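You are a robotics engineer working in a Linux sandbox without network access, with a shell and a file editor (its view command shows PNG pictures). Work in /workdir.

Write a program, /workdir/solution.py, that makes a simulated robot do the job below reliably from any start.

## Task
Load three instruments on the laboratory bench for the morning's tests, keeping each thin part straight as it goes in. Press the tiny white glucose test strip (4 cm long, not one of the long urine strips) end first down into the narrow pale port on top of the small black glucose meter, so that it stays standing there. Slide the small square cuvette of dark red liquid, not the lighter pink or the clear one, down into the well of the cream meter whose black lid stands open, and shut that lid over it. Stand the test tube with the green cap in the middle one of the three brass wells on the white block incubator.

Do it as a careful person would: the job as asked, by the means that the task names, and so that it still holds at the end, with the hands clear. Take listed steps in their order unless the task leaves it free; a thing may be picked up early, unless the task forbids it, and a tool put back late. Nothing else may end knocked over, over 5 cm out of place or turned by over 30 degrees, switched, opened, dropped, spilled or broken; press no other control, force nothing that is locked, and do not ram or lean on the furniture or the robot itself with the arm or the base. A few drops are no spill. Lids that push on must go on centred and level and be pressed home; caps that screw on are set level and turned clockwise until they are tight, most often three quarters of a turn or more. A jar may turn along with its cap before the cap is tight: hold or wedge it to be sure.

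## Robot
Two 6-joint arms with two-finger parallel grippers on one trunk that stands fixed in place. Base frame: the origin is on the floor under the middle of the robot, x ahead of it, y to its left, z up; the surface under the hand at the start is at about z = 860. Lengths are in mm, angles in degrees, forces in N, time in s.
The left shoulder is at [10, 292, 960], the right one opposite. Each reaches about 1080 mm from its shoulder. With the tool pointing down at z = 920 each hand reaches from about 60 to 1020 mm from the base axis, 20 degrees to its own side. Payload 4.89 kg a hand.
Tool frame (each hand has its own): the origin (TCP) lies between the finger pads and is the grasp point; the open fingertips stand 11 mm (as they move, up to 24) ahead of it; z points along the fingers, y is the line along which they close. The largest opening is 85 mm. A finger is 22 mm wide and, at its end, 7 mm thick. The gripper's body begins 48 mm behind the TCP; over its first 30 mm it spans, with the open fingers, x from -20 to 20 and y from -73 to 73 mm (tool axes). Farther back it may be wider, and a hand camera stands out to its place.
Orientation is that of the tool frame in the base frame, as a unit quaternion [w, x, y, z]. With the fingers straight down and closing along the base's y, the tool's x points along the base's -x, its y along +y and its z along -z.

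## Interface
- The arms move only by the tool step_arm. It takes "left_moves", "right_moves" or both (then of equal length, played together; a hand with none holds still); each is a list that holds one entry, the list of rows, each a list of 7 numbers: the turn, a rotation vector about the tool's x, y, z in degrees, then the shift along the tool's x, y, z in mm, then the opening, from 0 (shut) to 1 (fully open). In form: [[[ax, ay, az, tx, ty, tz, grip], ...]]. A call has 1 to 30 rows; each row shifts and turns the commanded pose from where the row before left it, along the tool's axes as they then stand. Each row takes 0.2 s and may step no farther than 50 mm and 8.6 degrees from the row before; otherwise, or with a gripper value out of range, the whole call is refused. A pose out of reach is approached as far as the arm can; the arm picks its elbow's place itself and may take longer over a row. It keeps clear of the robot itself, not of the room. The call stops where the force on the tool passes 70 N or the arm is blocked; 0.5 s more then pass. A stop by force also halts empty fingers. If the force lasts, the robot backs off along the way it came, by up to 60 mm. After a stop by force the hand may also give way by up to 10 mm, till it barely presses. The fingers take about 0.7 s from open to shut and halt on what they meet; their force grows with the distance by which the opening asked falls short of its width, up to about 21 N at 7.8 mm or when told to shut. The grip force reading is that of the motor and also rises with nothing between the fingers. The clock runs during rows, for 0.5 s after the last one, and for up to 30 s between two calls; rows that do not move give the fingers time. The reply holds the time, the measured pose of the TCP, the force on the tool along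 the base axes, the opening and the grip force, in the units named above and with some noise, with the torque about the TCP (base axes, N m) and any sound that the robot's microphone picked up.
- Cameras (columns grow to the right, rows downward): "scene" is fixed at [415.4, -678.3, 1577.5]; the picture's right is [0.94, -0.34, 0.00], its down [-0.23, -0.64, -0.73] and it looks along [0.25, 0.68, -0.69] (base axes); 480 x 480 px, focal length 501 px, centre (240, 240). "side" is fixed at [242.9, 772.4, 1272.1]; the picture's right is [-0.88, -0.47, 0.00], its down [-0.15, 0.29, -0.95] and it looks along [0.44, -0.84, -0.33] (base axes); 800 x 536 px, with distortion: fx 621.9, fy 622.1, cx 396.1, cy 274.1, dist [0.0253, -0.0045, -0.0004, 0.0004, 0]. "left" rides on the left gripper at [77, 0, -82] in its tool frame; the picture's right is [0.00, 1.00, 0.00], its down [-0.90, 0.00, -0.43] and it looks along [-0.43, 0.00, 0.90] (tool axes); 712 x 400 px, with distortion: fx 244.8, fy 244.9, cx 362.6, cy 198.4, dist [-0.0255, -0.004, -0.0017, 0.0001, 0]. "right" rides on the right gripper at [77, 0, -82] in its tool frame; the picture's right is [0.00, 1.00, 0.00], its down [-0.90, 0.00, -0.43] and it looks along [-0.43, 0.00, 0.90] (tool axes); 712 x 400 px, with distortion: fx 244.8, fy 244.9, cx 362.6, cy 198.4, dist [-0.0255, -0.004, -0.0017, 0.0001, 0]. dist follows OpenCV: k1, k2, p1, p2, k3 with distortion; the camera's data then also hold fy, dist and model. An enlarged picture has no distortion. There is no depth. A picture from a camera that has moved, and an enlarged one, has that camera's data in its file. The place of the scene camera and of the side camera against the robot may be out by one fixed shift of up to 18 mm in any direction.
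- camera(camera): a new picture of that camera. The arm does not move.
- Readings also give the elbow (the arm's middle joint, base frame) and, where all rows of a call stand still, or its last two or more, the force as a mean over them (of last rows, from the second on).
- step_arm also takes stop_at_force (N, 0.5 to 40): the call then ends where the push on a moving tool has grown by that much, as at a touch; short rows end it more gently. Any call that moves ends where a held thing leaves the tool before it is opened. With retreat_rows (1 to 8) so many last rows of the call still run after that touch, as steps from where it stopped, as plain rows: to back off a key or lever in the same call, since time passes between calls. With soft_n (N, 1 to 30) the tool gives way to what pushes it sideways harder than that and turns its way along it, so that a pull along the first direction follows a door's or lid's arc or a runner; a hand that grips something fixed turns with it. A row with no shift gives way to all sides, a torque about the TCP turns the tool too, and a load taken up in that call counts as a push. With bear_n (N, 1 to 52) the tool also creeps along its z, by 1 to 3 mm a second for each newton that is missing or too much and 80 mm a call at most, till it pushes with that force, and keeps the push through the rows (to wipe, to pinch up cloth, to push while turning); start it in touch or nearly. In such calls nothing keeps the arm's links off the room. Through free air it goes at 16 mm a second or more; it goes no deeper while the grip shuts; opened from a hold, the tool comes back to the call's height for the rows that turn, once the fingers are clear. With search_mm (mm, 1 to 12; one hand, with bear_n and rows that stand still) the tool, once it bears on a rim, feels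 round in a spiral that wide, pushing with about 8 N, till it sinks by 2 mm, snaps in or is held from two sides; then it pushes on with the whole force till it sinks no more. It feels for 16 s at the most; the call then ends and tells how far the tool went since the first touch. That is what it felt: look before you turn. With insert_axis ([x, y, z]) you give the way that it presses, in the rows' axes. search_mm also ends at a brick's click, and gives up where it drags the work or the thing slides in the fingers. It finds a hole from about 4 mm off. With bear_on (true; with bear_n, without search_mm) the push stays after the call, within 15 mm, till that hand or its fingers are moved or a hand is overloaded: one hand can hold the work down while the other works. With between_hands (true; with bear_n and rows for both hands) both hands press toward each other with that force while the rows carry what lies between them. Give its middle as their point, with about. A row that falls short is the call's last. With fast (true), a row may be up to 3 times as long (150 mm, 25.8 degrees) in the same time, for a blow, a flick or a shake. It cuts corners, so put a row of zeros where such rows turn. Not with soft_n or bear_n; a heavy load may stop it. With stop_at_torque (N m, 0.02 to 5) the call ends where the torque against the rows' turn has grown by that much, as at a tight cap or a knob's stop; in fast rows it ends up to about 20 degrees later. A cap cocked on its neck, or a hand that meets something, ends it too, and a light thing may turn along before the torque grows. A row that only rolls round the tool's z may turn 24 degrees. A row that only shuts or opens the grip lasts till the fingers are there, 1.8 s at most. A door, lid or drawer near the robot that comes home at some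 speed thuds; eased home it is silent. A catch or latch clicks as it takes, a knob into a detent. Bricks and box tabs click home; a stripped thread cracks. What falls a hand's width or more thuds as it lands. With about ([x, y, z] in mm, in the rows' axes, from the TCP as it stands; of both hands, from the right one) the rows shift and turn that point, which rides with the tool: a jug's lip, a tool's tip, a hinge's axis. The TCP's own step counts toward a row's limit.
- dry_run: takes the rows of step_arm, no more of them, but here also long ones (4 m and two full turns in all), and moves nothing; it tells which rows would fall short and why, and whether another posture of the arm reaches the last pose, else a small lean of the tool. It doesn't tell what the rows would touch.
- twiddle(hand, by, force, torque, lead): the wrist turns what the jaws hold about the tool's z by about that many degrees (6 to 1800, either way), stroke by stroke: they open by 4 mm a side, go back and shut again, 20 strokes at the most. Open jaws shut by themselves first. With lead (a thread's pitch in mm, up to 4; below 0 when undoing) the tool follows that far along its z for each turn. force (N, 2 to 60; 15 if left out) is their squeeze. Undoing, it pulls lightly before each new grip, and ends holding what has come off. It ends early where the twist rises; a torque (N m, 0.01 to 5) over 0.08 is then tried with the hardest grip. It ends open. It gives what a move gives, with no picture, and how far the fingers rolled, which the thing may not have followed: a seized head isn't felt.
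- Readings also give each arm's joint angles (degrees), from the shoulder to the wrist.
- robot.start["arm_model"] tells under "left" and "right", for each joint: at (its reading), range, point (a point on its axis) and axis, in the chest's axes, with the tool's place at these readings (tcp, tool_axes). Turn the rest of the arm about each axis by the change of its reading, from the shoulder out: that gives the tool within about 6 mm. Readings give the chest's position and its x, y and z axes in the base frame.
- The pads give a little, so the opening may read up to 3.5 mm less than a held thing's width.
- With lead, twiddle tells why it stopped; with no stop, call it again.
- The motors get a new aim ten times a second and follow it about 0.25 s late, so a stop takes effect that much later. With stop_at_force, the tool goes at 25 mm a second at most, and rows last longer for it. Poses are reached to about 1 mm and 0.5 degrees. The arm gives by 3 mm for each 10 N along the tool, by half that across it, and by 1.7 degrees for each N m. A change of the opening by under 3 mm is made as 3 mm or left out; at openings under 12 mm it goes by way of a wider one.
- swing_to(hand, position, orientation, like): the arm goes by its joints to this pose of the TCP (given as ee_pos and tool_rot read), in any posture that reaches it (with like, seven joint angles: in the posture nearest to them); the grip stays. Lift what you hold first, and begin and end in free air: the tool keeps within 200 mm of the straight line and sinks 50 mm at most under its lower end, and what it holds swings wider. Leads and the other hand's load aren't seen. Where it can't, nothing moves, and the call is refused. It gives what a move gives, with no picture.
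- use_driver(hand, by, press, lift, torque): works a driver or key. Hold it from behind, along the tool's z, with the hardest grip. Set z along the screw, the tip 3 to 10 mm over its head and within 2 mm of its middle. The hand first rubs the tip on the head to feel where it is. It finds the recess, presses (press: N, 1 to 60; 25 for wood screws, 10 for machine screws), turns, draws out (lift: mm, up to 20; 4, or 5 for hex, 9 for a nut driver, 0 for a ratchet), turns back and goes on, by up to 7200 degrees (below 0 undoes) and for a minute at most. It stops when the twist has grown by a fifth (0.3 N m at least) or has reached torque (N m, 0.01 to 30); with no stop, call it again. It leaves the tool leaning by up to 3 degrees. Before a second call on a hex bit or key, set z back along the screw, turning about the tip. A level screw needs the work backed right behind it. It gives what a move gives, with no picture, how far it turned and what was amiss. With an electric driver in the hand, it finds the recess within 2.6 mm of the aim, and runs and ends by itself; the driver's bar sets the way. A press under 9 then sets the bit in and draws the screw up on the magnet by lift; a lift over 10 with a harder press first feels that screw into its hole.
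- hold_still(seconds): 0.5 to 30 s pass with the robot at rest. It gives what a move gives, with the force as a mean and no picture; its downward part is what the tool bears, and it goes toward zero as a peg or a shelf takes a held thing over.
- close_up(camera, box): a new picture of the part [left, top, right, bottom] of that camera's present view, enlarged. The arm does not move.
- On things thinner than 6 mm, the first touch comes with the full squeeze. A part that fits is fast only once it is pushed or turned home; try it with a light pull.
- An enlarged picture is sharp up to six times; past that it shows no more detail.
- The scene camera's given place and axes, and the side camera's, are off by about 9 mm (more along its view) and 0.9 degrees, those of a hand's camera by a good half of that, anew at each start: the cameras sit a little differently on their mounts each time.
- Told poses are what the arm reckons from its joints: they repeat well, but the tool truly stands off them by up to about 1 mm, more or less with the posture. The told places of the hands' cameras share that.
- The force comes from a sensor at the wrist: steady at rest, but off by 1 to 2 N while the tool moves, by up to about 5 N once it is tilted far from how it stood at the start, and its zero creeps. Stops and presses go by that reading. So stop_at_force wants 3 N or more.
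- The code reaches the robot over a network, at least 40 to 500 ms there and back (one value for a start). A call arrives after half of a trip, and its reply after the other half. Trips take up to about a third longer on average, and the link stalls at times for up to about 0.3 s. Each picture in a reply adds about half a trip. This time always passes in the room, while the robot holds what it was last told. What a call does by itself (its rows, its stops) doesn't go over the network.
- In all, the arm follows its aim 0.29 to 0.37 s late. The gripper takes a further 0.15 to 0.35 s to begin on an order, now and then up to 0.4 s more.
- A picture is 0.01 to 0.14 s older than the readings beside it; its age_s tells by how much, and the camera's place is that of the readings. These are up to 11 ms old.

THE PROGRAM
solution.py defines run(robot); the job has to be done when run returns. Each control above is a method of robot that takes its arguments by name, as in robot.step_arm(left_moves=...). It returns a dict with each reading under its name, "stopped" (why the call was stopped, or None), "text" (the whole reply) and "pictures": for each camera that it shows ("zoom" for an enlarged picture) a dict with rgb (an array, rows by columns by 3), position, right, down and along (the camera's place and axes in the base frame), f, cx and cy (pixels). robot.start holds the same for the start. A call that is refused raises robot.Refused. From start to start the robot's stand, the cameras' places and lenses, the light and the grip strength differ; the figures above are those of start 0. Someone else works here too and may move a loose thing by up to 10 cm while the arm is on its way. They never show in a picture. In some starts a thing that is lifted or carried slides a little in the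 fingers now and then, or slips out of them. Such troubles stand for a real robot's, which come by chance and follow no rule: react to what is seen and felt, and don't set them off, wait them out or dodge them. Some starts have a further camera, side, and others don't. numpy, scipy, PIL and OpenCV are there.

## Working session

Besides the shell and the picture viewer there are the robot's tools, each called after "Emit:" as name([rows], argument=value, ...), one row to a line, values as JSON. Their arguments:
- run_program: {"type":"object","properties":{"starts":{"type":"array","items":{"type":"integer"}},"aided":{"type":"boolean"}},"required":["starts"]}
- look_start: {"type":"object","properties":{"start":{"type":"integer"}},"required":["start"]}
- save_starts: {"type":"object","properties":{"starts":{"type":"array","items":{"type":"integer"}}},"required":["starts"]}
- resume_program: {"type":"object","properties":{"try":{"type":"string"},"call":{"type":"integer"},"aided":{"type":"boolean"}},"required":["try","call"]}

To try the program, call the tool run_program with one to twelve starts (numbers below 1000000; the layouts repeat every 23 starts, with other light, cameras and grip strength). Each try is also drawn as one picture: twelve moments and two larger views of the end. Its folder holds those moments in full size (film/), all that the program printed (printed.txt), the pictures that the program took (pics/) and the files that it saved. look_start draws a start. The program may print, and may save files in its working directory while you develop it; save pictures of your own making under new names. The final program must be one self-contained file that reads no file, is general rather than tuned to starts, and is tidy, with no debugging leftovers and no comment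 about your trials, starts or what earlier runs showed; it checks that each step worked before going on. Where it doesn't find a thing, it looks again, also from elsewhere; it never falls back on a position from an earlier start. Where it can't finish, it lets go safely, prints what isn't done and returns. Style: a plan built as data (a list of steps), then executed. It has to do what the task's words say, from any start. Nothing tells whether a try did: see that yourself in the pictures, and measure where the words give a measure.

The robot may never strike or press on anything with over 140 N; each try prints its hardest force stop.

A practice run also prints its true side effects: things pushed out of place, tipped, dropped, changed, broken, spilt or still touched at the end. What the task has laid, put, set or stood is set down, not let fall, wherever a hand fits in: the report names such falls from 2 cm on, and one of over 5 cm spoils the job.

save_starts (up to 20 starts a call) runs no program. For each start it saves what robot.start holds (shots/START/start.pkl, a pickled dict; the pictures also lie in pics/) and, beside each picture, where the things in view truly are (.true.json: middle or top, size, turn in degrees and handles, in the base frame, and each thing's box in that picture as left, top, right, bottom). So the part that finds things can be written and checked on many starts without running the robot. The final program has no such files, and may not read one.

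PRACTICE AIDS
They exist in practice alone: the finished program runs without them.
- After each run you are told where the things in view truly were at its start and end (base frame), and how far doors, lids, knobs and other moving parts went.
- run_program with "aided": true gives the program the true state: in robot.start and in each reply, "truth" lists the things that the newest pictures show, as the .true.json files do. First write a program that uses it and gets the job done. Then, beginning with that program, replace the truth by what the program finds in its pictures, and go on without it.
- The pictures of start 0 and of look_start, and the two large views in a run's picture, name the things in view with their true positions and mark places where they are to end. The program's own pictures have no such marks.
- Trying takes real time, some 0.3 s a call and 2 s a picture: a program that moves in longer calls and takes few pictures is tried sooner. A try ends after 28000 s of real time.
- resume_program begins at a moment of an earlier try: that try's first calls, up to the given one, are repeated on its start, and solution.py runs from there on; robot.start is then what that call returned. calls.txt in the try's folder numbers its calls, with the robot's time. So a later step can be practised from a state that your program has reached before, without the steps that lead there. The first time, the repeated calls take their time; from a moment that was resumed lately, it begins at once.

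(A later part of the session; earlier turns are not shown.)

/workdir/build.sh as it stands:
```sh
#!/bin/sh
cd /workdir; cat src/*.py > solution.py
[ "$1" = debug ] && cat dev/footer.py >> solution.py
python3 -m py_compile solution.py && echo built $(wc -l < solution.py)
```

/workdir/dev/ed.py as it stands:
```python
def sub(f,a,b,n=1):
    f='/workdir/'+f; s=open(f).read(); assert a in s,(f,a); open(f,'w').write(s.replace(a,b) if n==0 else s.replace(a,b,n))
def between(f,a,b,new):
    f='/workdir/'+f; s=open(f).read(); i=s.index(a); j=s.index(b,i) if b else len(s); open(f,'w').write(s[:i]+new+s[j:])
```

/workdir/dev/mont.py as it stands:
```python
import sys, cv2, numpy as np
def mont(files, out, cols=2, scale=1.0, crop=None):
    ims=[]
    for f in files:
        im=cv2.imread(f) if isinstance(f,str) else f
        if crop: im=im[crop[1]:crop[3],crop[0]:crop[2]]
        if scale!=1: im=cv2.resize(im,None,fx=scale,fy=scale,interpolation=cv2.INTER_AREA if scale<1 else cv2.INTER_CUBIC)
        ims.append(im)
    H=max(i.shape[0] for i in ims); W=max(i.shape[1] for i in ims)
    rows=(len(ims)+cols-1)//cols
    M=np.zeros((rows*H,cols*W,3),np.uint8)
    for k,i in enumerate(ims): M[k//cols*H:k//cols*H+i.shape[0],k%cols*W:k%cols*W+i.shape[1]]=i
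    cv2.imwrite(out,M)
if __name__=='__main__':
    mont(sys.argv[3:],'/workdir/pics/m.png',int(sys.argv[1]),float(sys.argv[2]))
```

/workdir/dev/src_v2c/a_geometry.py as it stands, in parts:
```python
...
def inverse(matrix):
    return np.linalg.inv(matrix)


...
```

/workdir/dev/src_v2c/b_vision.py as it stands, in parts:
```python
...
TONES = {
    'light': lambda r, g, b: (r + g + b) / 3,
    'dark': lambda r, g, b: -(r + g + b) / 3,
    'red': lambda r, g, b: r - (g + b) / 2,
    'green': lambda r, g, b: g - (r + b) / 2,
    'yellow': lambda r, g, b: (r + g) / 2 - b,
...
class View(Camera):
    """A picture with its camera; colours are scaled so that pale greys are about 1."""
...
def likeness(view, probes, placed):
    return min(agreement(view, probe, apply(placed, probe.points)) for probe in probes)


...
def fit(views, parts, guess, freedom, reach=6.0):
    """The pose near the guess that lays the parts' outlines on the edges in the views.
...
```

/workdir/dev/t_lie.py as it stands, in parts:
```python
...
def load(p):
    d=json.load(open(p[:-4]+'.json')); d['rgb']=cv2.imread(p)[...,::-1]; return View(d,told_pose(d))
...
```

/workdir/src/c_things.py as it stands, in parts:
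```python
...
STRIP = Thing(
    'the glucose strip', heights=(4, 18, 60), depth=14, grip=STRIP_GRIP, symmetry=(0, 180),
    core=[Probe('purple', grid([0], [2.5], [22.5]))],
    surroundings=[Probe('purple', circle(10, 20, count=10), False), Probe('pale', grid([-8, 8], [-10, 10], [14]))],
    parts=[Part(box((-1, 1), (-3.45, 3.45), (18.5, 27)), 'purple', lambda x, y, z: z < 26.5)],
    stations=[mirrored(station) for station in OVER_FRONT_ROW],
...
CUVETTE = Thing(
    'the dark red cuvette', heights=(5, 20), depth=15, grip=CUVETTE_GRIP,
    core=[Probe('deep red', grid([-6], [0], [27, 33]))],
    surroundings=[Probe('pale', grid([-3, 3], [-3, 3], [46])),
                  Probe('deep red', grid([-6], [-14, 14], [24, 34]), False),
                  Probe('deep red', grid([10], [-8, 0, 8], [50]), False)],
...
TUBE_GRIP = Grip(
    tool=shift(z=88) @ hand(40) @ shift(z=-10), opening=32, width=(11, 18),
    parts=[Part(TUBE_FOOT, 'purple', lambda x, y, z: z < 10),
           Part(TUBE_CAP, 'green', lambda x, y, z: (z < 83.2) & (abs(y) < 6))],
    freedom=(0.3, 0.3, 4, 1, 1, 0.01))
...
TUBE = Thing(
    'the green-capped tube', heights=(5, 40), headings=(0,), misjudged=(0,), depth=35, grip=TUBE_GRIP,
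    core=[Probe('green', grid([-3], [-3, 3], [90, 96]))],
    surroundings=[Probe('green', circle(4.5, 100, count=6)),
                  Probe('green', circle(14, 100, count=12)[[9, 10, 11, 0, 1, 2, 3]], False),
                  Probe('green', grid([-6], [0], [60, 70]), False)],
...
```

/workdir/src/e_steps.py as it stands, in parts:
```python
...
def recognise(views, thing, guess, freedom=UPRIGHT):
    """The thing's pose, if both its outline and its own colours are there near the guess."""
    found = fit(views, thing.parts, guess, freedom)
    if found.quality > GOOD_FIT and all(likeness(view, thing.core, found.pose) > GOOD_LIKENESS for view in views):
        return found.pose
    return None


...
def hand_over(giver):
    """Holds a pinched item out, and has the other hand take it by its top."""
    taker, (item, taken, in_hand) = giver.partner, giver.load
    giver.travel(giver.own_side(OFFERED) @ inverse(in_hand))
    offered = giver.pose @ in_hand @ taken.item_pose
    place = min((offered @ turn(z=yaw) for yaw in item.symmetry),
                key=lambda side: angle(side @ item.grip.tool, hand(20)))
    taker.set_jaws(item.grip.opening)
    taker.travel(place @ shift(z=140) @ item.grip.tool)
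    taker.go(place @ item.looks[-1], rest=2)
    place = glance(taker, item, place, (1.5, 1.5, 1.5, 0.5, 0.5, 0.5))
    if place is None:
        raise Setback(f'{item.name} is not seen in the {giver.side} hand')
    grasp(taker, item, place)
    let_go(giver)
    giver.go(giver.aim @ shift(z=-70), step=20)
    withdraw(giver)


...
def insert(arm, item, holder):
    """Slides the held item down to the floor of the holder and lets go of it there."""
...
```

View /workdir/pics/m.png

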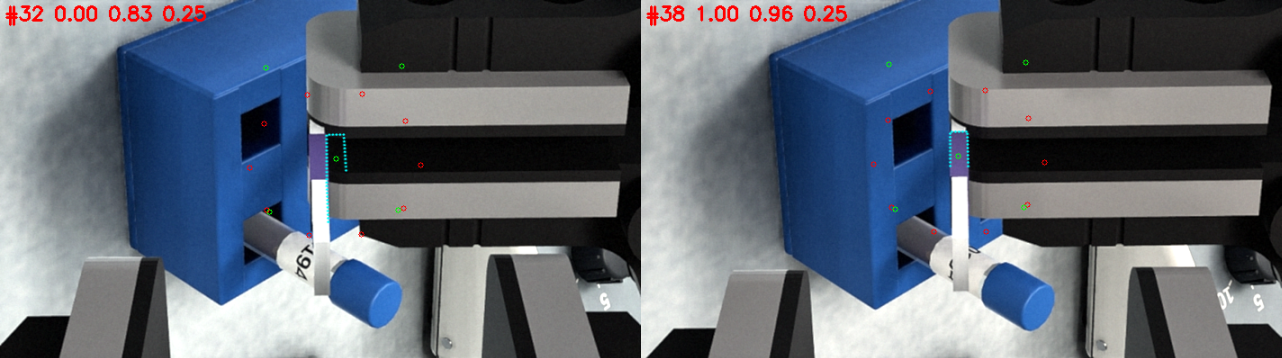

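```bash
cd /workdir/dev; cat lib.py | head -30; cat > t_tone.py <<'E'
from lib import *
import glob
from multiprocessing import Pool
OLD=lambda r,g,b: 0.3*r+0.6*b-g
NEW=lambda r,g,b: 0.47*r+0.43*b-g
def job(d):
    out=[]
    for i,e in enumerate(pickle.load(open(d+'/fits.pkl','rb'))):
        if e['freedom'] is None: continue
        tag=e['tag']
        if tag==STRIP.name: parts=STRIP.parts
        elif tag=='the fallen strip': parts=STRIP.fallen[0].parts
        elif tag=='load '+TUBE.name: parts=TUBE_GRIP.parts
        else: continue
        if e['quality']<0.75 and e['freedom'][0]!=1.5: continue
        r=[]
        for t in (OLD,NEW):
            TONES['purple']=t
            vs=[View(*v) for v in e['views']]
            f=fit(vs,parts,e['guess'],e['freedom']); r.append(f)
        if tag==STRIP.name and likeness(vs[-1],STRIP.core,r[0].pose)<.5 and e['freedom'][0]!=1.5: continue
        out.append((d[-12:],i,tag[-10:],len(vs),e['freedom'][0],r[0].quality,r[1].quality,(inverse(r[0].pose)@r[1].pose)[:3,3],(inverse(e['guess'])@r[1].pose)[:3,3]))
    return out
if __name__=='__main__':
    ds=sorted(glob.glob('/workdir/runs/014_*')+glob.glob('/workdir/runs/021_*')+glob.glob('/workdir/runs/029_*')+glob.glob('/workdir/runs/03[23]_*'))
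    R=[x for o in Pool(4).map(job,ds) for x in o]
    np.set_printoptions(precision=2,suppress=True)
    for key in sorted({(r[2],r[3],r[4]) for r in R}):
        S=[r for r in R if r[2:5]==key]
        print(key,len(S),'q old min/mean %.2f %.2f new %.2f %.2f'%(min(r[5] for r in S),np.mean([r[5] for r in S]),min(r[6] for r in S),np.mean([r[6] for r in S])),'diff mean',np.mean([r[7] for r in S],0),'max',np.max([abs(r[7]) for r in S],0))
    for r in R:
        if r[4]==1.5: print(r)
E
python3 t_tone.py
```

```text
import pickle, glob, sys, time
sys.path.insert(0,'/workdir/dev')
from mont import mont
exec(''.join(open(f).read() for f in sorted(glob.glob('/workdir/src/*.py'))))
np.set_printoptions(precision=2, suppress=True, linewidth=200)
_c={}
def log(run):
    if run not in _c: _c[run]={e['name']:e for e in pickle.load(open(f'/workdir/runs/{run}/log.pkl','rb'))}
    return _c[run]
def tru(e,n):
    t=[t for t in e['truth'] if t['name']==n][0]; return np.array(t.get('centre',t.get('top')))
def vec(T): return np.r_[T[:3,3],rotation_vector(T)]
def told(p):
    T=np.eye(4); T[:3]=np.column_stack([p[k] for k in('right','down','along','position')]); T[:3,:3]=Rotation.from_matrix(T[:3,:3]).as_matrix(); return T
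def fview(run,name):
    e=log(run)[name]; s=int(run.split('start')[1]); return View(e['pic'],told(e['pic'])@np.load(f'/workdir/dev/fm_{e["hand"][0]}{s}.npy'))
def draw(view,parts,placed,col=(255,255,0),im=None,probes=()):
    if im is None: im=np.clip(view.rgb[...,::-1]*170,0,255).astype(np.uint8).copy()
    for l in outlines([view],parts,placed):
        for p in view.project(apply(placed,l.points)): cv2.circle(im,tuple(int(v) for v in p*16),12,col,-1,cv2.LINE_AA,4)
    for pr in probes:
        for p in view.project(apply(placed,pr.points)): cv2.circle(im,tuple(int(v) for v in p),3,(0,255,0) if pr.wanted else (0,0,255),1)
    return im
TRUE={STRIP.name:('glucose strip',-20),PORT.name:('glucose meter strip port',0),CUVETTE.name:('sample cuvette',-23),WELL.name:('haemoglobin meter cuvette well',0),TUBE.name:('reagent tube',-50),BRASS_WELL.name:('block incubator middle well',0)}
def place(e,th): n,dz=TRUE[th.name]; return tru(e,n)+[0,0,dz]
('apped tube', 1, 0.3) 14 q old min/mean 0.93 0.96 new 0.90 0.95 diff mean [ 0.   -0.    0.01] max [0.01 0.01 0.05]
('cose strip', 1, 1) 16 q old min/mean 0.93 0.99 new 0.82 0.98 diff mean [-0.   -0.   -0.01] max [0.03 0.02 0.05]
('cose strip', 1, 1.5) 4 q old min/mean 0.33 0.83 new 0.72 0.93 diff mean [-0.5   0.04  0.01] max [1.99 0.15 0.04]
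('cose strip', 1, 8) 45 q old min/mean 1.00 1.00 new 1.00 1.00 diff mean [-0.    0.    0.01] max [0.09 0.   0.16]
('cose strip', 2, 8) 25 q old min/mean 0.79 0.95 new 0.77 0.93 diff mean [-0.  0. -0.] max [0.01 0.   0.02]
('llen strip', 1, 8) 20 q old min/mean 0.88 0.92 new 0.88 0.92 diff mean [ 0. -0.  0.] max [0.03 0.01 0.06]
('llen strip', 2, 8) 20 q old min/mean 0.88 0.93 new 0.88 0.93 diff mean [-0. -0.  0.] max [0.01 0.01 0.04]
('s/029_start7', 22, 'cose strip', 1, 1.5, 1.0, 1.0, array([ 0., -0., -0.]), array([ 0.52, -0.9 ,  0.57]))
('s/032_start7', 48, 'cose strip', 1, 1.5, 1.0, 1.0, array([-0.  ,  0.02,  0.04]), array([-0.68,  0.1 ,  0.2 ]))
('s/033_start3', 32, 'cose strip', 1, 1.5, 0.325, 0.717948717948718, array([-1.99,  0.15,  0.02]), array([-0.17,  0.24, -0.01]))
('s/033_start3', 38, 'cose strip', 1, 1.5, 1.0, 1.0, array([0., 0., 0.]), array([-0.2 ,  0.37, -0.04]))
```

```bash
cd /workdir; python3 - <<'E'
import sys; sys.path.insert(0,'dev')
from ed import *
sub('src/e_steps.py','found = fit(views, thing.parts, guess, freedom)\n','found = fit(views, thing.parts, guess, freedom, reach=min(max(freedom[:3]), 6))\n')
sub('src/e_steps.py','(1.5, 1.5, 1.5, 0.5, 0.5, 0.5)','(1.2, 1.2, 1.2, 0.5, 0.5, 0.5)')
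E
cd dev; python3 - <<'E'
from lib import *
for run,i in (('029_start7',22),('032_start7',48),('033_start3',32),('033_start3',38)):
    e=pickle.load(open(f'/workdir/runs/{run}/fits.pkl','rb'))[i]; vs=[View(*v) for v in e['views']]
    for r in (1.2,1.5,2):
        f=fit(vs,STRIP.parts,e['guess'],(r,r,r,.5,.5,.5),reach=r); print(run,i,r,round(f.quality,2),(inverse(e['guess'])@f.pose)[:3,3])
for run in ('028_start2','028_start3','032_start2','032_start3','032_start7'):
  try:
    for i,e in enumerate(pickle.load(open(f'/workdir/runs/{run}/fits.pkl','rb'))):
        if e['freedom'] is not None and e['freedom'][0]==1.5 and 'cuv' in e['tag']:
            vs=[View(*v) for v in e['views']]; r=1.2
            f=fit(vs,CUVETTE.parts,e['guess'],(r,r,r,.5,.5,.5),reach=r); print(run,i,round(e['quality'],2),round(f.quality,2),(inverse(e['guess'])@f.pose)[:3,3],(inverse(e['guess'])@e['pose'])[:3,3])
  except FileNotFoundError: pass
E
```

```text
029_start7 22 1.2 1.0 [ 0.51 -0.9   0.54]
029_start7 22 1.5 1.0 [ 0.52 -0.9   0.58]
029_start7 22 2 1.0 [ 0.52 -0.88  0.64]
032_start7 48 1.2 1.0 [-0.67  0.06  0.12]
032_start7 48 1.5 1.0 [-0.68  0.08  0.16]
032_start7 48 2 1.0 [-0.68  0.13  0.27]
033_start3 32 1.2 0.72 [-0.13  0.2  -0.08]
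033_start3 32 1.5 0.72 [-0.14  0.21 -0.06]
033_start3 32 2 0.72 [-0.14  0.24 -0.03]
033_start3 38 1.2 1.0 [-0.2   0.34 -0.09]
033_start3 38 1.5 1.0 [-0.21  0.36 -0.04]
033_start3 38 2 1.0 [-0.21  0.42  0.05]
028_start2 20 1.0 1.0 [-0.77  0.46 -0.39] [-0.87  0.47 -0.33]
028_start3 19 0.99 0.99 [0.29 0.3  1.46] [0.17 0.31 1.56]
032_start2 84 1.0 1.0 [ 0.46 -0.45 -0.17] [ 0.55 -0.45 -0.24]
032_start3 80 0.9 0.9 [ 0.68  0.08 -0.96] [ 1.    0.09 -1.19]
032_start7 75 1.0 1.0 [-0.01 -0.09 -1.12] [ 0.13 -0.1  -1.25]
```

```bash
cd /workdir; sed -i 's/(1.2, 1.2, 1.2, 0.5, 0.5, 0.5)/(2, 2, 2, 0.5, 0.5, 0.5)/' src/e_steps.py; rm -rf dev/src_v3; cp -r src dev/src_v3; ./build.sh debug
```

```text
built 1185
```

Emit:
run_program(starts=[1,5,13,18,19,28,29,30], aided=true)

```text
start 1: the program ran to its end; ended at 282 s after 210 calls; force stops 0; side effects: none; picture: runs/034_start1/film.png
truly, at the start (base frame, mm): glucose strip middle [640.0, -430.0, 884.0], turned -90.0 degrees; glucose meter strip port top [560.0, -470.0, 920.0], turned -90.0 degrees; sample cuvette middle [560.0, -110.0, 888.0], turned -90.0 degrees; haemoglobin meter cuvette well top [855.0, -130.0, 932.0], turned -90.0 degrees; haemoglobin meter lid middle [936.0, -130.0, 977.0], turned to 95.0 degrees (shut 0.0, open 95.0); reagent tube middle [550.0, 400.0, 915.0], turned -90.0 degrees; block incubator middle well top [855.0, 100.0, 948.0], turned -90.0 degrees; blood tube middle [530.0, 150.0, 915.0], turned -90.0 degrees; blood tube middle [570.0, 110.0, 915.0], turned -90.0 degrees; blood tube middle [530.0, 230.0, 915.0], turned -90.0 degrees; blood tube middle [570.0, 190.0, 915.0], turned -90.0 degrees; sponge middle [550.0, -280.0, 876.0]; sample rack middle [550.0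, 170.0, 885.0], turned -90.0 degrees; sealed specimen pot middle [848.0, -291.0, 1357.0], turned -86.0 degrees; sealed specimen pot middle [848.0, -377.0, 1357.0], turned -85.0 degrees; glucose meter middle [545.0, -470.0, 897.0], turned -90.0 degrees
truly, at the end (base frame, mm): glucose strip middle [560.0, -469.0, 940.0], turned -90.0 degrees; glucose meter strip port top [560.0, -470.0, 920.0], turned -90.0 degrees; sample cuvette middle [854.0, -130.0, 955.0], turned -90.0 degrees; haemoglobin meter cuvette well top [855.0, -130.0, 932.0], turned -90.0 degrees; haemoglobin meter lid middle [850.0, -130.0, 966.0], turned to -0.0 degrees (shut 0.0, open 95.0); reagent tube middle [855.0, 100.0, 998.0], turned -87.0 degrees; block incubator middle well top [855.0, 100.0, 948.0], turned -90.0 degrees; dropper cap middle [550.0, -560.0, 911.0], turned -90.0 degrees; balance tube middle [550.0, 440.0, 915.0], turned -90.0 degrees; control dropper middle [550.0, -560.0, 890.0], turned -90.0 degrees; glucose meter middle [545.0, -470.0, 897.0], turned -90.0 degrees; urine test strip middle [540.0, -715.0, 883.0], turned 0.0 degrees; microscope photo key middle [587.0, 760.0, 956.0], slid to -0.0 (shut 0.0, open 2.0); spore test vial middle [550.0, 360.0, 899.0], turned -90.0 degrees; urine test strip middle [540.0, -750.0, 883.0], turned 0.0 degrees; work rack middle [550.0, 380.0, 880.0], turned -90.0 degrees
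truly, parts that move: haemoglobin meter lid turns from 0 (shut) to 95 (open) degrees: 95 at the start, -0 to 95 on the way, -0 at the end; microscope photo key slides from 0 (shut) to 2 (open) mm: -0 at the start, -0 to -0 on the way, -0 at the end; label printer print key slides from 0 (shut) to 2 (open) mm: -0 at the start, -0 to -0 on the way, -0 at the end; label printer power switch turns from 0 (shut) to 24 (open) degrees: -0 at the start, -0 to -0 on the way, -0 at the end; urine strip reader power switch turns from 0 (shut) to 24 (open) degrees: -0 at the start, -0 to -0 on the way, -0 at the end; urine strip reader start key slides from 0 (shut) to 2 (open) mm: -0 at the start, -0 to -0 on the way, -0 at the end; haemoglobin meter zero key slides from 0 (shut) to 2 (open) mm: -0 at the start, -0 to -0 on the way, -0 at the end; haemoglobin meter read key slides from 0 (shut) to 2 (open) mm: -0 at the start, -0 to -0 on the way, -0 at the end
Setback: the glucose strip slipped out of the fingers.
All three instruments are loaded and the lid is shut.

start 5: the program ran to its end; ended at 488 s after 307 calls; force stops 0; side effects: none; picture: runs/034_start5/film.png
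truly, at the start (base frame, mm): glucose strip middle [640.0, -380.0, 884.0], turned -90.0 degrees; glucose meter strip port top [560.0, -420.0, 920.0], turned -90.0 degrees; sample cuvette middle [560.0, -60.0, 888.0], turned -90.0 degrees; haemoglobin meter cuvette well top [855.0, -80.0, 932.0], turned -90.0 degrees; haemoglobin meter lid middle [936.0, -80.0, 977.0], turned to 95.0 degrees (shut 0.0, open 95.0); reagent tube middle [550.0, 450.0, 915.0], turned -90.0 degrees; block incubator middle well top [855.0, 150.0, 948.0], turned -90.0 degrees; sponge middle [550.0, -230.0, 876.0]; blood tube middle [530.0, 200.0, 915.0], turned -90.0 degrees; blood tube middle [570.0, 160.0, 915.0], turned -90.0 degrees; glucose meter middle [545.0, -420.0, 897.0], turned -90.0 degrees; label printer print key middle [750.0, -350.0, 937.0], slid to -0.0 (shut 0.0, open 2.0); blood tube middle [570.0, 240.0, 915.0], turned -90.0 degrees; control cuvette middle [560.0, -100.0, 888.0], turned -90.0 degrees; label printer power switch middle [718.0, -366.0, 902.0], turned to -0.0 degrees (shut 0.0, open 24.0); blood tube middle [530.0, 280.0, 915.0], turned -90.0 degrees
truly, at the end (base frame, mm): glucose strip middle [560.0, -421.0, 940.0], turned -90.0 degrees; glucose meter strip port top [560.0, -420.0, 920.0], turned -90.0 degrees; sample cuvette middle [855.0, -80.0, 955.0], turned 90.0 degrees; haemoglobin meter cuvette well top [855.0, -81.0, 932.0], turned -90.0 degrees; haemoglobin meter lid middle [850.0, -81.0, 966.0], turned to -0.0 degrees (shut 0.0, open 95.0); reagent tube middle [855.0, 150.0, 998.0], turned -107.0 degrees; block incubator middle well top [855.0, 150.0, 948.0], turned -90.0 degrees; dropper cap middle [550.0, -510.0, 911.0], turned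 -90.0 degrees; balance tube middle [550.0, 490.0, 915.0], turned -90.0 degrees; control dropper middle [550.0, -510.0, 890.0], turned -90.0 degrees; urine test strip middle [540.0, -665.0, 883.0], turned 0.0 degrees; spore test vial middle [550.0, 410.0, 899.0], turned -90.0 degrees; urine test strip middle [540.0, -700.0, 883.0], turned 0.0 degrees; glucose meter middle [545.0, -420.0, 897.0], turned -90.0 degrees; work rack middle [550.0, 430.0, 880.0], turned -90.0 degrees; strip rest middle [540.0, -700.0, 871.0], turned -90.0 degrees
truly, parts that move: haemoglobin meter lid turns from 0 (shut) to 95 (open) degrees: 95 at the start, -0 to 95 on the way, -0 at the end; label printer print key slides from 0 (shut) to 2 (open) mm: -0 at the start, -0 to -0 on the way, -0 at the end; label printer power switch turns from 0 (shut) to 24 (open) degrees: -0 at the start, -0 to -0 on the way, -0 at the end; urine strip reader power switch turns from 0 (shut) to 24 (open) degrees: -0 at the start, -0 to -0 on the way, -0 at the end; urine strip reader start key slides from 0 (shut) to 2 (open) mm: -0 at the start, -0 to -0 on the way, -0 at the end; haemoglobin meter read key slides from 0 (shut) to 2 (open) mm: -0 at the start, -0 to -0 on the way, -0 at the end; haemoglobin meter zero key slides from 0 (shut) to 2 (open) mm: -0 at the start, -0 to -0 on the way, -0 at the end; haemoglobin meter power switch turns from 0 (shut) to 24 (open) degrees: -0 at the start, -0 to -0 on the way, -0 at the end
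Setback: the dark red cuvette slipped out of the fingers.
Setback: the dark red cuvette slipped out of the fingers.
All three instruments are loaded and the lid is shut.

start 13: the program ran to its end; ended at 299 s after 193 calls; force stops 0; side effects: none; picture: runs/034_start13/film.png
truly, at the start (base frame, mm): glucose strip middle [640.0, -430.0, 884.0], turned -90.0 degrees; glucose meter strip port top [560.0, -470.0, 920.0], turned -90.0 degrees; sample cuvette middle [560.0, -110.0, 888.0], turned -90.0 degrees; haemoglobin meter cuvette well top [855.0, -130.0, 932.0], turned -90.0 degrees; haemoglobin meter lid middle [936.0, -130.0, 977.0], turned to 95.0 degrees (shut 0.0, open 95.0); reagent tube middle [550.0, 400.0, 915.0], turned -90.0 degrees; block incubator middle well top [855.0, 100.0, 948.0], turned -90.0 degrees; blood tube middle [530.0, 150.0, 915.0], turned -90.0 degrees; blood tube middle [570.0, 110.0, 915.0], turned -90.0 degrees; blood tube middle [570.0, 190.0, 915.0], turned -90.0 degrees; blood tube middle [530.0, 230.0, 915.0], turned -90.0 degrees; sample rack middle [550.0, 170.0, 885.0], turned -90.0 degrees; sealed specimen pot middle [848.0, -377.0, 1357.0], turned -85.0 degrees; sealed specimen pot middle [848.0, -465.0, 1357.0], turned -99.0 degrees; glucose meter middle [545.0, -470.0, 897.0], turned -90.0 degrees; blank cuvette middle [560.0, -70.0, 888.0], turned -90.0 degrees
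truly, at the end (base frame, mm): glucose strip middle [559.0, -471.0, 940.0], turned -90.0 degrees; glucose meter strip port top [559.0, -471.0, 920.0], turned -90.0 degrees; sample cuvette middle [856.0, -130.0, 955.0], turned -90.0 degrees; haemoglobin meter cuvette well top [855.0, -130.0, 932.0], turned -90.0 degrees; haemoglobin meter lid middle [850.0, -130.0, 966.0], turned to -0.0 degrees (shut 0.0, open 95.0); reagent tube middle [854.0, 100.0, 998.0], turned -87.0 degrees; block incubator middle well top [855.0, 100.0, 948.0], turned -90.0 degrees; dropper cap middle [550.0, -560.0, 911.0], turned -90.0 degrees; balance tube middle [550.0, 440.0, 915.0], turned -90.0 degrees; control dropper middle [550.0, -560.0, 890.0], turned -90.0 degrees; glucose meter middle [544.0, -471.0, 897.0], turned -90.0 degrees; microscope photo key middle [588.0, 760.0, 956.0], slid to -0.0 (shut 0.0, open 2.0); spore test vial middle [550.0, 360.0, 899.0], turned -90.0 degrees; urine test strip middle [540.0, -750.0, 883.0], turned 0.0 degrees; work rack middle [550.0, 380.0, 880.0], turned -90.0 degrees; strip rest middle [540.0, -750.0, 871.0], turned -90.0 degrees
truly, parts that move: haemoglobin meter lid turns from 0 (shut) to 95 (open) degrees: 95 at the start, -0 to 95 on the way, -0 at the end; block incubator heat dial turns from 0 (shut) to 90 (open) degrees: 0 at the start, 0 to 0 on the way, 0 at the end; microscope photo key slides from 0 (shut) to 2 (open) mm: -0 at the start, -0 to -0 on the way, -0 at the end; label printer print key slides from 0 (shut) to 2 (open) mm: -0 at the start, -0 to -0 on the way, -0 at the end; label printer power switch turns from 0 (shut) to 24 (open) degrees: -0 at the start, -0 to -0 on the way, -0 at the end; urine strip reader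 power switch turns from 0 (shut) to 24 (open) degrees: -0 at the start, -0 to -0 on the way, -0 at the end; urine strip reader start key slides from 0 (shut) to 2 (open) mm: -0 at the start, -0 to -0 on the way, -0 at the end; haemoglobin meter zero key slides from 0 (shut) to 2 (open) mm: -0 at the start, -0 to -0 on the way, -0 at the end
All three instruments are loaded and the lid is shut.

start 18: the program ran to its end; ended at 231 s after 183 calls; force stops 0; side effects: none; picture: runs/034_start18/film.png
truly, at the start (base frame, mm): glucose strip middle [640.0, -380.0, 884.0], turned -90.0 degrees; glucose meter strip port top [560.0, -420.0, 920.0], turned -90.0 degrees; sample cuvette middle [560.0, -60.0, 888.0], turned -90.0 degrees; haemoglobin meter cuvette well top [855.0, -80.0, 932.0], turned -90.0 degrees; haemoglobin meter lid middle [936.0, -80.0, 977.0], turned to 95.0 degrees (shut 0.0, open 95.0); reagent tube middle [550.0, 450.0, 915.0], turned -90.0 degrees; block incubator middle well top [855.0, 150.0, 948.0], turned -90.0 degrees; blood tube middle [530.0, 200.0, 915.0], turned -90.0 degrees; blood tube middle [570.0, 160.0, 915.0], turned -90.0 degrees; blood tube middle [570.0, 240.0, 915.0], turned -90.0 degrees; blood tube middle [530.0, 280.0, 915.0], turned -90.0 degrees; sample rack middle [550.0, 220.0, 885.0], turned -90.0 degrees; centrifuge timer dial middle [658.0, 344.0, 932.0], turned to 0.0 degrees (shut 0.0, open 120.0); block incubator power switch middle [717.0, 205.0, 910.0], turned to -0.0 degrees (shut 0.0, open 24.0); block incubator heat dial middle [718.0, 108.0, 919.0], turned to 0.0 degrees (shut 0.0, open 90.0); sponge middle [550.0, -230.0, 876.0]
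truly, at the end (base frame, mm): glucose strip middle [560.0, -420.0, 940.0], turned -90.0 degrees; glucose meter strip port top [560.0, -420.0, 920.0], turned -90.0 degrees; sample cuvette middle [855.0, -80.0, 955.0], turned -90.0 degrees; haemoglobin meter cuvette well top [855.0, -80.0, 932.0], turned -90.0 degrees; haemoglobin meter lid middle [850.0, -80.0, 966.0], turned to -0.0 degrees (shut 0.0, open 95.0); reagent tube middle [856.0, 150.0, 998.0], turned -98.0 degrees; block incubator middle well top [855.0, 150.0, 948.0], turned -90.0 degrees; dropper cap middle [550.0, -510.0, 911.0], turned -90.0 degrees; balance tube middle [550.0, 490.0, 915.0], turned -90.0 degrees; control dropper middle [550.0, -510.0, 890.0], turned -90.0 degrees; urine test strip middle [540.0, -665.0, 883.0], turned 0.0 degrees; spore test vial middle [550.0, 410.0, 899.0], turned -90.0 degrees; glucose meter middle [545.0, -420.0, 897.0], turned -90.0 degrees; work rack middle [550.0, 430.0, 880.0], turned -90.0 degrees; strip rest middle [540.0, -700.0, 871.0], turned -90.0 degrees; specimen cup lid middle [550.0, -815.0, 928.0], turned -90.0 degrees
truly, parts that move: haemoglobin meter lid turns from 0 (shut) to 95 (open) degrees: 95 at the start, -0 to 95 on the way, -0 at the end; centrifuge timer dial turns from 0 (shut) to 120 (open) degrees: 0 at the start, 0 to 0 on the way, 0 at the end; block incubator power switch turns from 0 (shut) to 24 (open) degrees: -0 at the start, -0 to -0 on the way, -0 at the end; block incubator heat dial turns from 0 (shut) to 90 (open) degrees: 0 at the start, 0 to 0 on the way, 0 at the end; label printer power switch turns from 0 (shut) to 24 (open) degrees: -0 at the start, -0 to -0 on the way, -0 at the end; label printer print key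 slides from 0 (shut) to 2 (open) mm: -0 at the start, -0 to -0 on the way, -0 at the end; urine strip reader power switch turns from 0 (shut) to 24 (open) degrees: -0 at the start, -0 to -0 on the way, -0 at the end; urine strip reader start key slides from 0 (shut) to 2 (open) mm: -0 at the start, -0 to -0 on the way, -0 at the end
All three instruments are loaded and the lid is shut.

start 19: the program ran to its end; ended at 248 s after 184 calls; force stops 0; side effects: none; picture: runs/034_start19/film.png
truly, at the start (base frame, mm): glucose strip middle [640.0, -380.0, 884.0], turned -90.0 degrees; glucose meter strip port top [560.0, -420.0, 920.0], turned -90.0 degrees; sample cuvette middle [560.0, -60.0, 888.0], turned -90.0 degrees; haemoglobin meter cuvette well top [855.0, -80.0, 932.0], turned -90.0 degrees; haemoglobin meter lid middle [936.0, -80.0, 977.0], turned to 95.0 degrees (shut 0.0, open 95.0); reagent tube middle [550.0, 450.0, 915.0], turned -90.0 degrees; block incubator middle well top [855.0, 150.0, 948.0], turned -90.0 degrees; sponge middle [550.0, -230.0, 876.0]; control cuvette middle [560.0, -100.0, 888.0], turned -90.0 degrees; sealed specimen pot middle [848.0, -241.0, 1357.0], turned -86.0 degrees; glucose meter middle [545.0, -420.0, 897.0], turned -90.0 degrees; sealed specimen pot middle [848.0, -327.0, 1357.0], turned -85.0 degrees; strip canister middle [840.0, -165.0, 1382.0], turned -88.0 degrees; blood tube middle [530.0, 200.0, 915.0], turned -90.0 degrees; label printer print key middle [750.0, -350.0, 937.0], slid to -0.0 (shut 0.0, open 2.0); blood tube middle [570.0, 160.0, 915.0], turned -90.0 degrees
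truly, at the end (base frame, mm): glucose strip middle [560.0, -420.0, 940.0], turned -90.0 degrees; glucose meter strip port top [560.0, -420.0, 920.0], turned -90.0 degrees; sample cuvette middle [856.0, -80.0, 955.0], turned -90.0 degrees; haemoglobin meter cuvette well top [855.0, -80.0, 932.0], turned -90.0 degrees; haemoglobin meter lid middle [850.0, -80.0, 966.0], turned to -0.0 degrees (shut 0.0, open 95.0); reagent tube middle [855.0, 150.0, 998.0], turned -106.0 degrees; block incubator middle well top [855.0, 150.0, 948.0], turned -90.0 degrees; balance tube middle [550.0, 490.0, 915.0], turned -90.0 degrees; dropper cap middle [550.0, -510.0, 911.0], turned -90.0 degrees; control dropper middle [550.0, -510.0, 890.0], turned -90.0 degrees; urine test strip middle [540.0, -665.0, 883.0], turned 0.0 degrees; spore test vial middle [550.0, 410.0, 899.0], turned -90.0 degrees; urine test strip middle [540.0, -700.0, 883.0], turned 0.0 degrees; glucose meter middle [545.0, -420.0, 897.0], turned -90.0 degrees; work rack middle [550.0, 430.0, 880.0], turned -90.0 degrees; strip rest middle [540.0, -700.0, 871.0], turned -90.0 degrees
truly, parts that move: haemoglobin meter lid turns from 0 (shut) to 95 (open) degrees: 95 at the start, -0 to 95 on the way, -0 at the end; label printer print key slides from 0 (shut) to 2 (open) mm: -0 at the start, -0 to -0 on the way, -0 at the end; label printer power switch turns from 0 (shut) to 24 (open) degrees: -0 at the start, -0 to -0 on the way, -0 at the end; urine strip reader power switch turns from 0 (shut) to 24 (open) degrees: -0 at the start, -0 to -0 on the way, -0 at the end; urine strip reader start key slides from 0 (shut) to 2 (open) mm: -0 at the start, -0 to -0 on the way, -0 at the end; haemoglobin meter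 read key slides from 0 (shut) to 2 (open) mm: -0 at the start, -0 to -0 on the way, -0 at the end; haemoglobin meter zero key slides from 0 (shut) to 2 (open) mm: -0 at the start, -0 to -0 on the way, -0 at the end; haemoglobin meter power switch turns from 0 (shut) to 24 (open) degrees: -0 at the start, -0 to -0 on the way, -0 at the end
All three instruments are loaded and the lid is shut.

start 28: the program ran to its end; ended at 260 s after 186 calls; force stops 0; side effects: none; picture: runs/034_start28/film.png
truly, at the start (base frame, mm): glucose strip middle [640.0, -380.0, 884.0], turned -90.0 degrees; glucose meter strip port top [560.0, -420.0, 920.0], turned -90.0 degrees; sample cuvette middle [560.0, -60.0, 888.0], turned -90.0 degrees; haemoglobin meter cuvette well top [855.0, -80.0, 932.0], turned -90.0 degrees; haemoglobin meter lid middle [936.0, -80.0, 977.0], turned to 95.0 degrees (shut 0.0, open 95.0); reagent tube middle [550.0, 450.0, 915.0], turned -90.0 degrees; block incubator middle well top [855.0, 150.0, 948.0], turned -90.0 degrees; blood tube middle [570.0, 240.0, 915.0], turned -90.0 degrees; blood tube middle [530.0, 200.0, 915.0], turned -90.0 degrees; blood tube middle [530.0, 280.0, 915.0], turned -90.0 degrees; blood tube middle [570.0, 160.0, 915.0], turned -90.0 degrees; centrifuge timer dial middle [657.0, 344.0, 932.0], turned to 0.0 degrees (shut 0.0, open 120.0); sample rack middle [550.0, 220.0, 885.0], turned -90.0 degrees; block incubator power switch middle [717.0, 205.0, 910.0], turned to -0.0 degrees (shut 0.0, open 24.0); centrifuge stop key middle [643.0, 399.0, 915.0], slid to -0.0 (shut 0.0, open 2.0); spore test vial middle [550.0, 410.0, 899.0], turned -90.0 degrees
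truly, at the end (base frame, mm): glucose strip middle [560.0, -420.0, 940.0], turned -90.0 degrees; glucose meter strip port top [560.0, -420.0, 920.0], turned -90.0 degrees; sample cuvette middle [855.0, -80.0, 955.0], turned -90.0 degrees; haemoglobin meter cuvette well top [855.0, -80.0, 932.0], turned -90.0 degrees; haemoglobin meter lid middle [850.0, -80.0, 966.0], turned to -0.0 degrees (shut 0.0, open 95.0); reagent tube middle [855.0, 150.0, 998.0], turned -90.0 degrees; block incubator middle well top [855.0, 150.0, 948.0], turned -90.0 degrees; balance tube middle [550.0, 490.0, 915.0], turned -90.0 degrees; dropper cap middle [550.0, -510.0, 911.0], turned -90.0 degrees; control dropper middle [550.0, -510.0, 890.0], turned -90.0 degrees; urine test strip middle [540.0, -665.0, 883.0], turned 0.0 degrees; spore test vial middle [550.0, 410.0, 899.0], turned -90.0 degrees; urine test strip middle [540.0, -700.0, 883.0], turned 0.0 degrees; glucose meter middle [545.0, -420.0, 897.0], turned -90.0 degrees; work rack middle [550.0, 430.0, 880.0], turned -90.0 degrees; strip rest middle [540.0, -700.0, 871.0], turned -90.0 degrees
truly, parts that move: haemoglobin meter lid turns from 0 (shut) to 95 (open) degrees: 95 at the start, -0 to 95 on the way, -0 at the end; centrifuge timer dial turns from 0 (shut) to 120 (open) degrees: 0 at the start, 0 to 0 on the way, 0 at the end; block incubator power switch turns from 0 (shut) to 24 (open) degrees: -0 at the start, -0 to -0 on the way, -0 at the end; centrifuge stop key slides from 0 (shut) to 2 (open) mm: -0 at the start, -0 to -0 on the way, -0 at the end; label printer power switch turns from 0 (shut) to 24 (open) degrees: -0 at the start, -0 to -0 on the way, -0 at the end; label printer print key slides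 from 0 (shut) to 2 (open) mm: -0 at the start, -0 to -0 on the way, -0 at the end; urine strip reader power switch turns from 0 (shut) to 24 (open) degrees: -0 at the start, -0 to -0 on the way, -0 at the end; urine strip reader start key slides from 0 (shut) to 2 (open) mm: -0 at the start, -0 to -0 on the way, -0 at the end
All three instruments are loaded and the lid is shut.

start 29: the program ran to its end; ended at 476 s after 377 calls; force stops 0; side effects: none; picture: runs/034_start29/film.png
truly, at the start (base frame, mm): glucose strip middle [690.0, -380.0, 884.0], turned -90.0 degrees; glucose meter strip port top [610.0, -420.0, 920.0], turned -90.0 degrees; sample cuvette middle [610.0, -60.0, 888.0], turned -90.0 degrees; haemoglobin meter cuvette well top [905.0, -80.0, 932.0], turned -90.0 degrees; haemoglobin meter lid middle [986.0, -80.0, 977.0], turned to 95.0 degrees (shut 0.0, open 95.0); reagent tube middle [600.0, 450.0, 915.0], turned -90.0 degrees; block incubator middle well top [905.0, 150.0, 948.0], turned -90.0 degrees; blood tube middle [580.0, 200.0, 915.0], turned -90.0 degrees; blood tube middle [620.0, 160.0, 915.0], turned -90.0 degrees; blood tube middle [620.0, 240.0, 915.0], turned -90.0 degrees; blood tube middle [580.0, 280.0, 915.0], turned -90.0 degrees; sample rack middle [600.0, 220.0, 885.0], turned -90.0 degrees; centrifuge timer dial middle [707.0, 344.0, 932.0], turned to 0.0 degrees (shut 0.0, open 120.0); block incubator heat dial middle [768.0, 108.0, 919.0], turned to 0.0 degrees (shut 0.0, open 90.0); blank cuvette middle [610.0, -20.0, 888.0], turned -90.0 degrees; block incubator power switch middle [767.0, 205.0, 910.0], turned to -0.0 degrees (shut 0.0, open 24.0)
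truly, at the end (base frame, mm): glucose strip middle [719.0, -410.0, 861.0], turned -7.0 degrees; glucose meter strip port top [610.0, -420.0, 920.0], turned -90.0 degrees; sample cuvette middle [904.0, -80.0, 955.0], turned -90.0 degrees; haemoglobin meter cuvette well top [905.0, -80.0, 932.0], turned -90.0 degrees; haemoglobin meter lid middle [900.0, -80.0, 966.0], turned to -0.0 degrees (shut 0.0, open 95.0); reagent tube middle [906.0, 149.0, 998.0], turned -98.0 degrees; block incubator middle well top [905.0, 150.0, 948.0], turned -90.0 degrees; balance tube middle [600.0, 490.0, 915.0], turned -90.0 degrees; dropper cap middle [600.0, -510.0, 911.0], turned -90.0 degrees; control dropper middle [600.0, -510.0, 890.0], turned -90.0 degrees; urine test strip middle [590.0, -665.0, 883.0], turned 0.0 degrees; spore test vial middle [600.0, 410.0, 899.0], turned -90.0 degrees; urine test strip middle [590.0, -700.0, 883.0], turned 0.0 degrees; glucose meter middle [595.0, -420.0, 897.0], turned -90.0 degrees; work rack middle [600.0, 430.0, 880.0], turned -90.0 degrees; strip rest middle [590.0, -700.0, 871.0], turned -90.0 degrees
truly, parts that move: haemoglobin meter lid turns from 0 (shut) to 95 (open) degrees: 95 at the start, -0 to 95 on the way, -0 at the end; centrifuge timer dial turns from 0 (shut) to 120 (open) degrees: 0 at the start, 0 to 0 on the way, 0 at the end; block incubator heat dial turns from 0 (shut) to 90 (open) degrees: 0 at the start, 0 to 0 on the way, 0 at the end; block incubator power switch turns from 0 (shut) to 24 (open) degrees: -0 at the start, -0 to -0 on the way, -0 at the end; label printer power switch turns from 0 (shut) to 24 (open) degrees: -0 at the start, -0 to -0 on the way, -0 at the end; label printer print key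 slides from 0 (shut) to 2 (open) mm: -0 at the start, -0 to -0 on the way, -0 at the end; urine strip reader power switch turns from 0 (shut) to 24 (open) degrees: -0 at the start, -0 to -0 on the way, -0 at the end; urine strip reader start key slides from 0 (shut) to 2 (open) mm: -0 at the start, -0 to -0 on the way, -0 at the end
Setback: the glucose strip slipped out of the fingers.
Setback: the glucose strip was not found.
Setback: the right arm was held up on its way.
Setback: the right arm was held up on its way.
Setback: the right arm was held up on its way.
Setback: the right arm was held up on its way.
Setback: the right arm was held up on its way.
Setback: the right arm was held up on its way.
Not done: press the strip into the glucose meter (the right arm was held up on its way).

start 30: the program ran to its end; ended at 236 s after 189 calls; force stops 0; side effects: none; picture: runs/034_start30/film.png
truly, at the start (base frame, mm): glucose strip middle [640.0, -430.0, 884.0], turned -90.0 degrees; glucose meter strip port top [560.0, -470.0, 920.0], turned -90.0 degrees; sample cuvette middle [560.0, -110.0, 888.0], turned -90.0 degrees; haemoglobin meter cuvette well top [855.0, -130.0, 932.0], turned -90.0 degrees; haemoglobin meter lid middle [936.0, -130.0, 977.0], turned to 95.0 degrees (shut 0.0, open 95.0); reagent tube middle [550.0, 400.0, 915.0], turned -90.0 degrees; block incubator middle well top [855.0, 100.0, 948.0], turned -90.0 degrees; blood tube middle [530.0, 150.0, 915.0], turned -90.0 degrees; blood tube middle [530.0, 230.0, 915.0], turned -90.0 degrees; blood tube middle [570.0, 110.0, 915.0], turned -90.0 degrees; blood tube middle [570.0, 190.0, 915.0], turned -90.0 degrees; sample rack middle [550.0, 170.0,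 885.0], turned -90.0 degrees; sponge middle [550.0, -280.0, 876.0]; centrifuge timer dial middle [657.0, 294.0, 932.0], turned to 0.0 degrees (shut 0.0, open 120.0); sealed specimen pot middle [848.0, -291.0, 1357.0], turned -86.0 degrees; glucose meter middle [545.0, -470.0, 897.0], turned -90.0 degrees
truly, at the end (base frame, mm): glucose strip middle [560.0, -470.0, 940.0], turned -90.0 degrees; glucose meter strip port top [560.0, -470.0, 920.0], turned -90.0 degrees; sample cuvette middle [854.0, -129.0, 955.0], turned -91.0 degrees; haemoglobin meter cuvette well top [855.0, -130.0, 932.0], turned -90.0 degrees; haemoglobin meter lid middle [850.0, -130.0, 966.0], turned to -0.0 degrees (shut 0.0, open 95.0); reagent tube middle [854.0, 100.0, 998.0], turned -88.0 degrees; block incubator middle well top [855.0, 100.0, 948.0], turned -90.0 degrees; dropper cap middle [550.0, -560.0, 911.0], turned -90.0 degrees; balance tube middle [550.0, 440.0, 915.0], turned -90.0 degrees; control dropper middle [550.0, -560.0, 890.0], turned -90.0 degrees; glucose meter middle [545.0, -470.0, 897.0], turned -90.0 degrees; urine test strip middle [540.0, -715.0, 883.0], turned 0.0 degrees; microscope photo key middle [587.0, 760.0, 956.0], slid to -0.0 (shut 0.0, open 2.0); urine test strip middle [540.0, -750.0, 883.0], turned 0.0 degrees; spore test vial middle [550.0, 360.0, 899.0], turned -90.0 degrees; work rack middle [550.0, 380.0, 880.0], turned -90.0 degrees
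truly, parts that move: haemoglobin meter lid turns from 0 (shut) to 95 (open) degrees: 95 at the start, 0 to 95 on the way, -0 at the end; centrifuge timer dial turns from 0 (shut) to 120 (open) degrees: 0 at the start, 0 to 0 on the way, 0 at the end; microscope photo key slides from 0 (shut) to 2 (open) mm: -0 at the start, -0 to -0 on the way, -0 at the end; label printer print key slides from 0 (shut) to 2 (open) mm: -0 at the start, -0 to -0 on the way, -0 at the end; label printer power switch turns from 0 (shut) to 24 (open) degrees: -0 at the start, -0 to -0 on the way, -0 at the end; urine strip reader power switch turns from 0 (shut) to 24 (open) degrees: -0 at the start, -0 to -0 on the way, -0 at the end; urine strip reader start key slides from 0 (shut) to 2 (open) mm: -0 at the start, -0 to -0 on the way, -0 at the end; haemoglobin meter zero key slides from 0 (shut) to 2 (open) mm: -0 at the start, -0 to -0 on the way, -0 at the end
All three instruments are loaded and the lid is shut.
```

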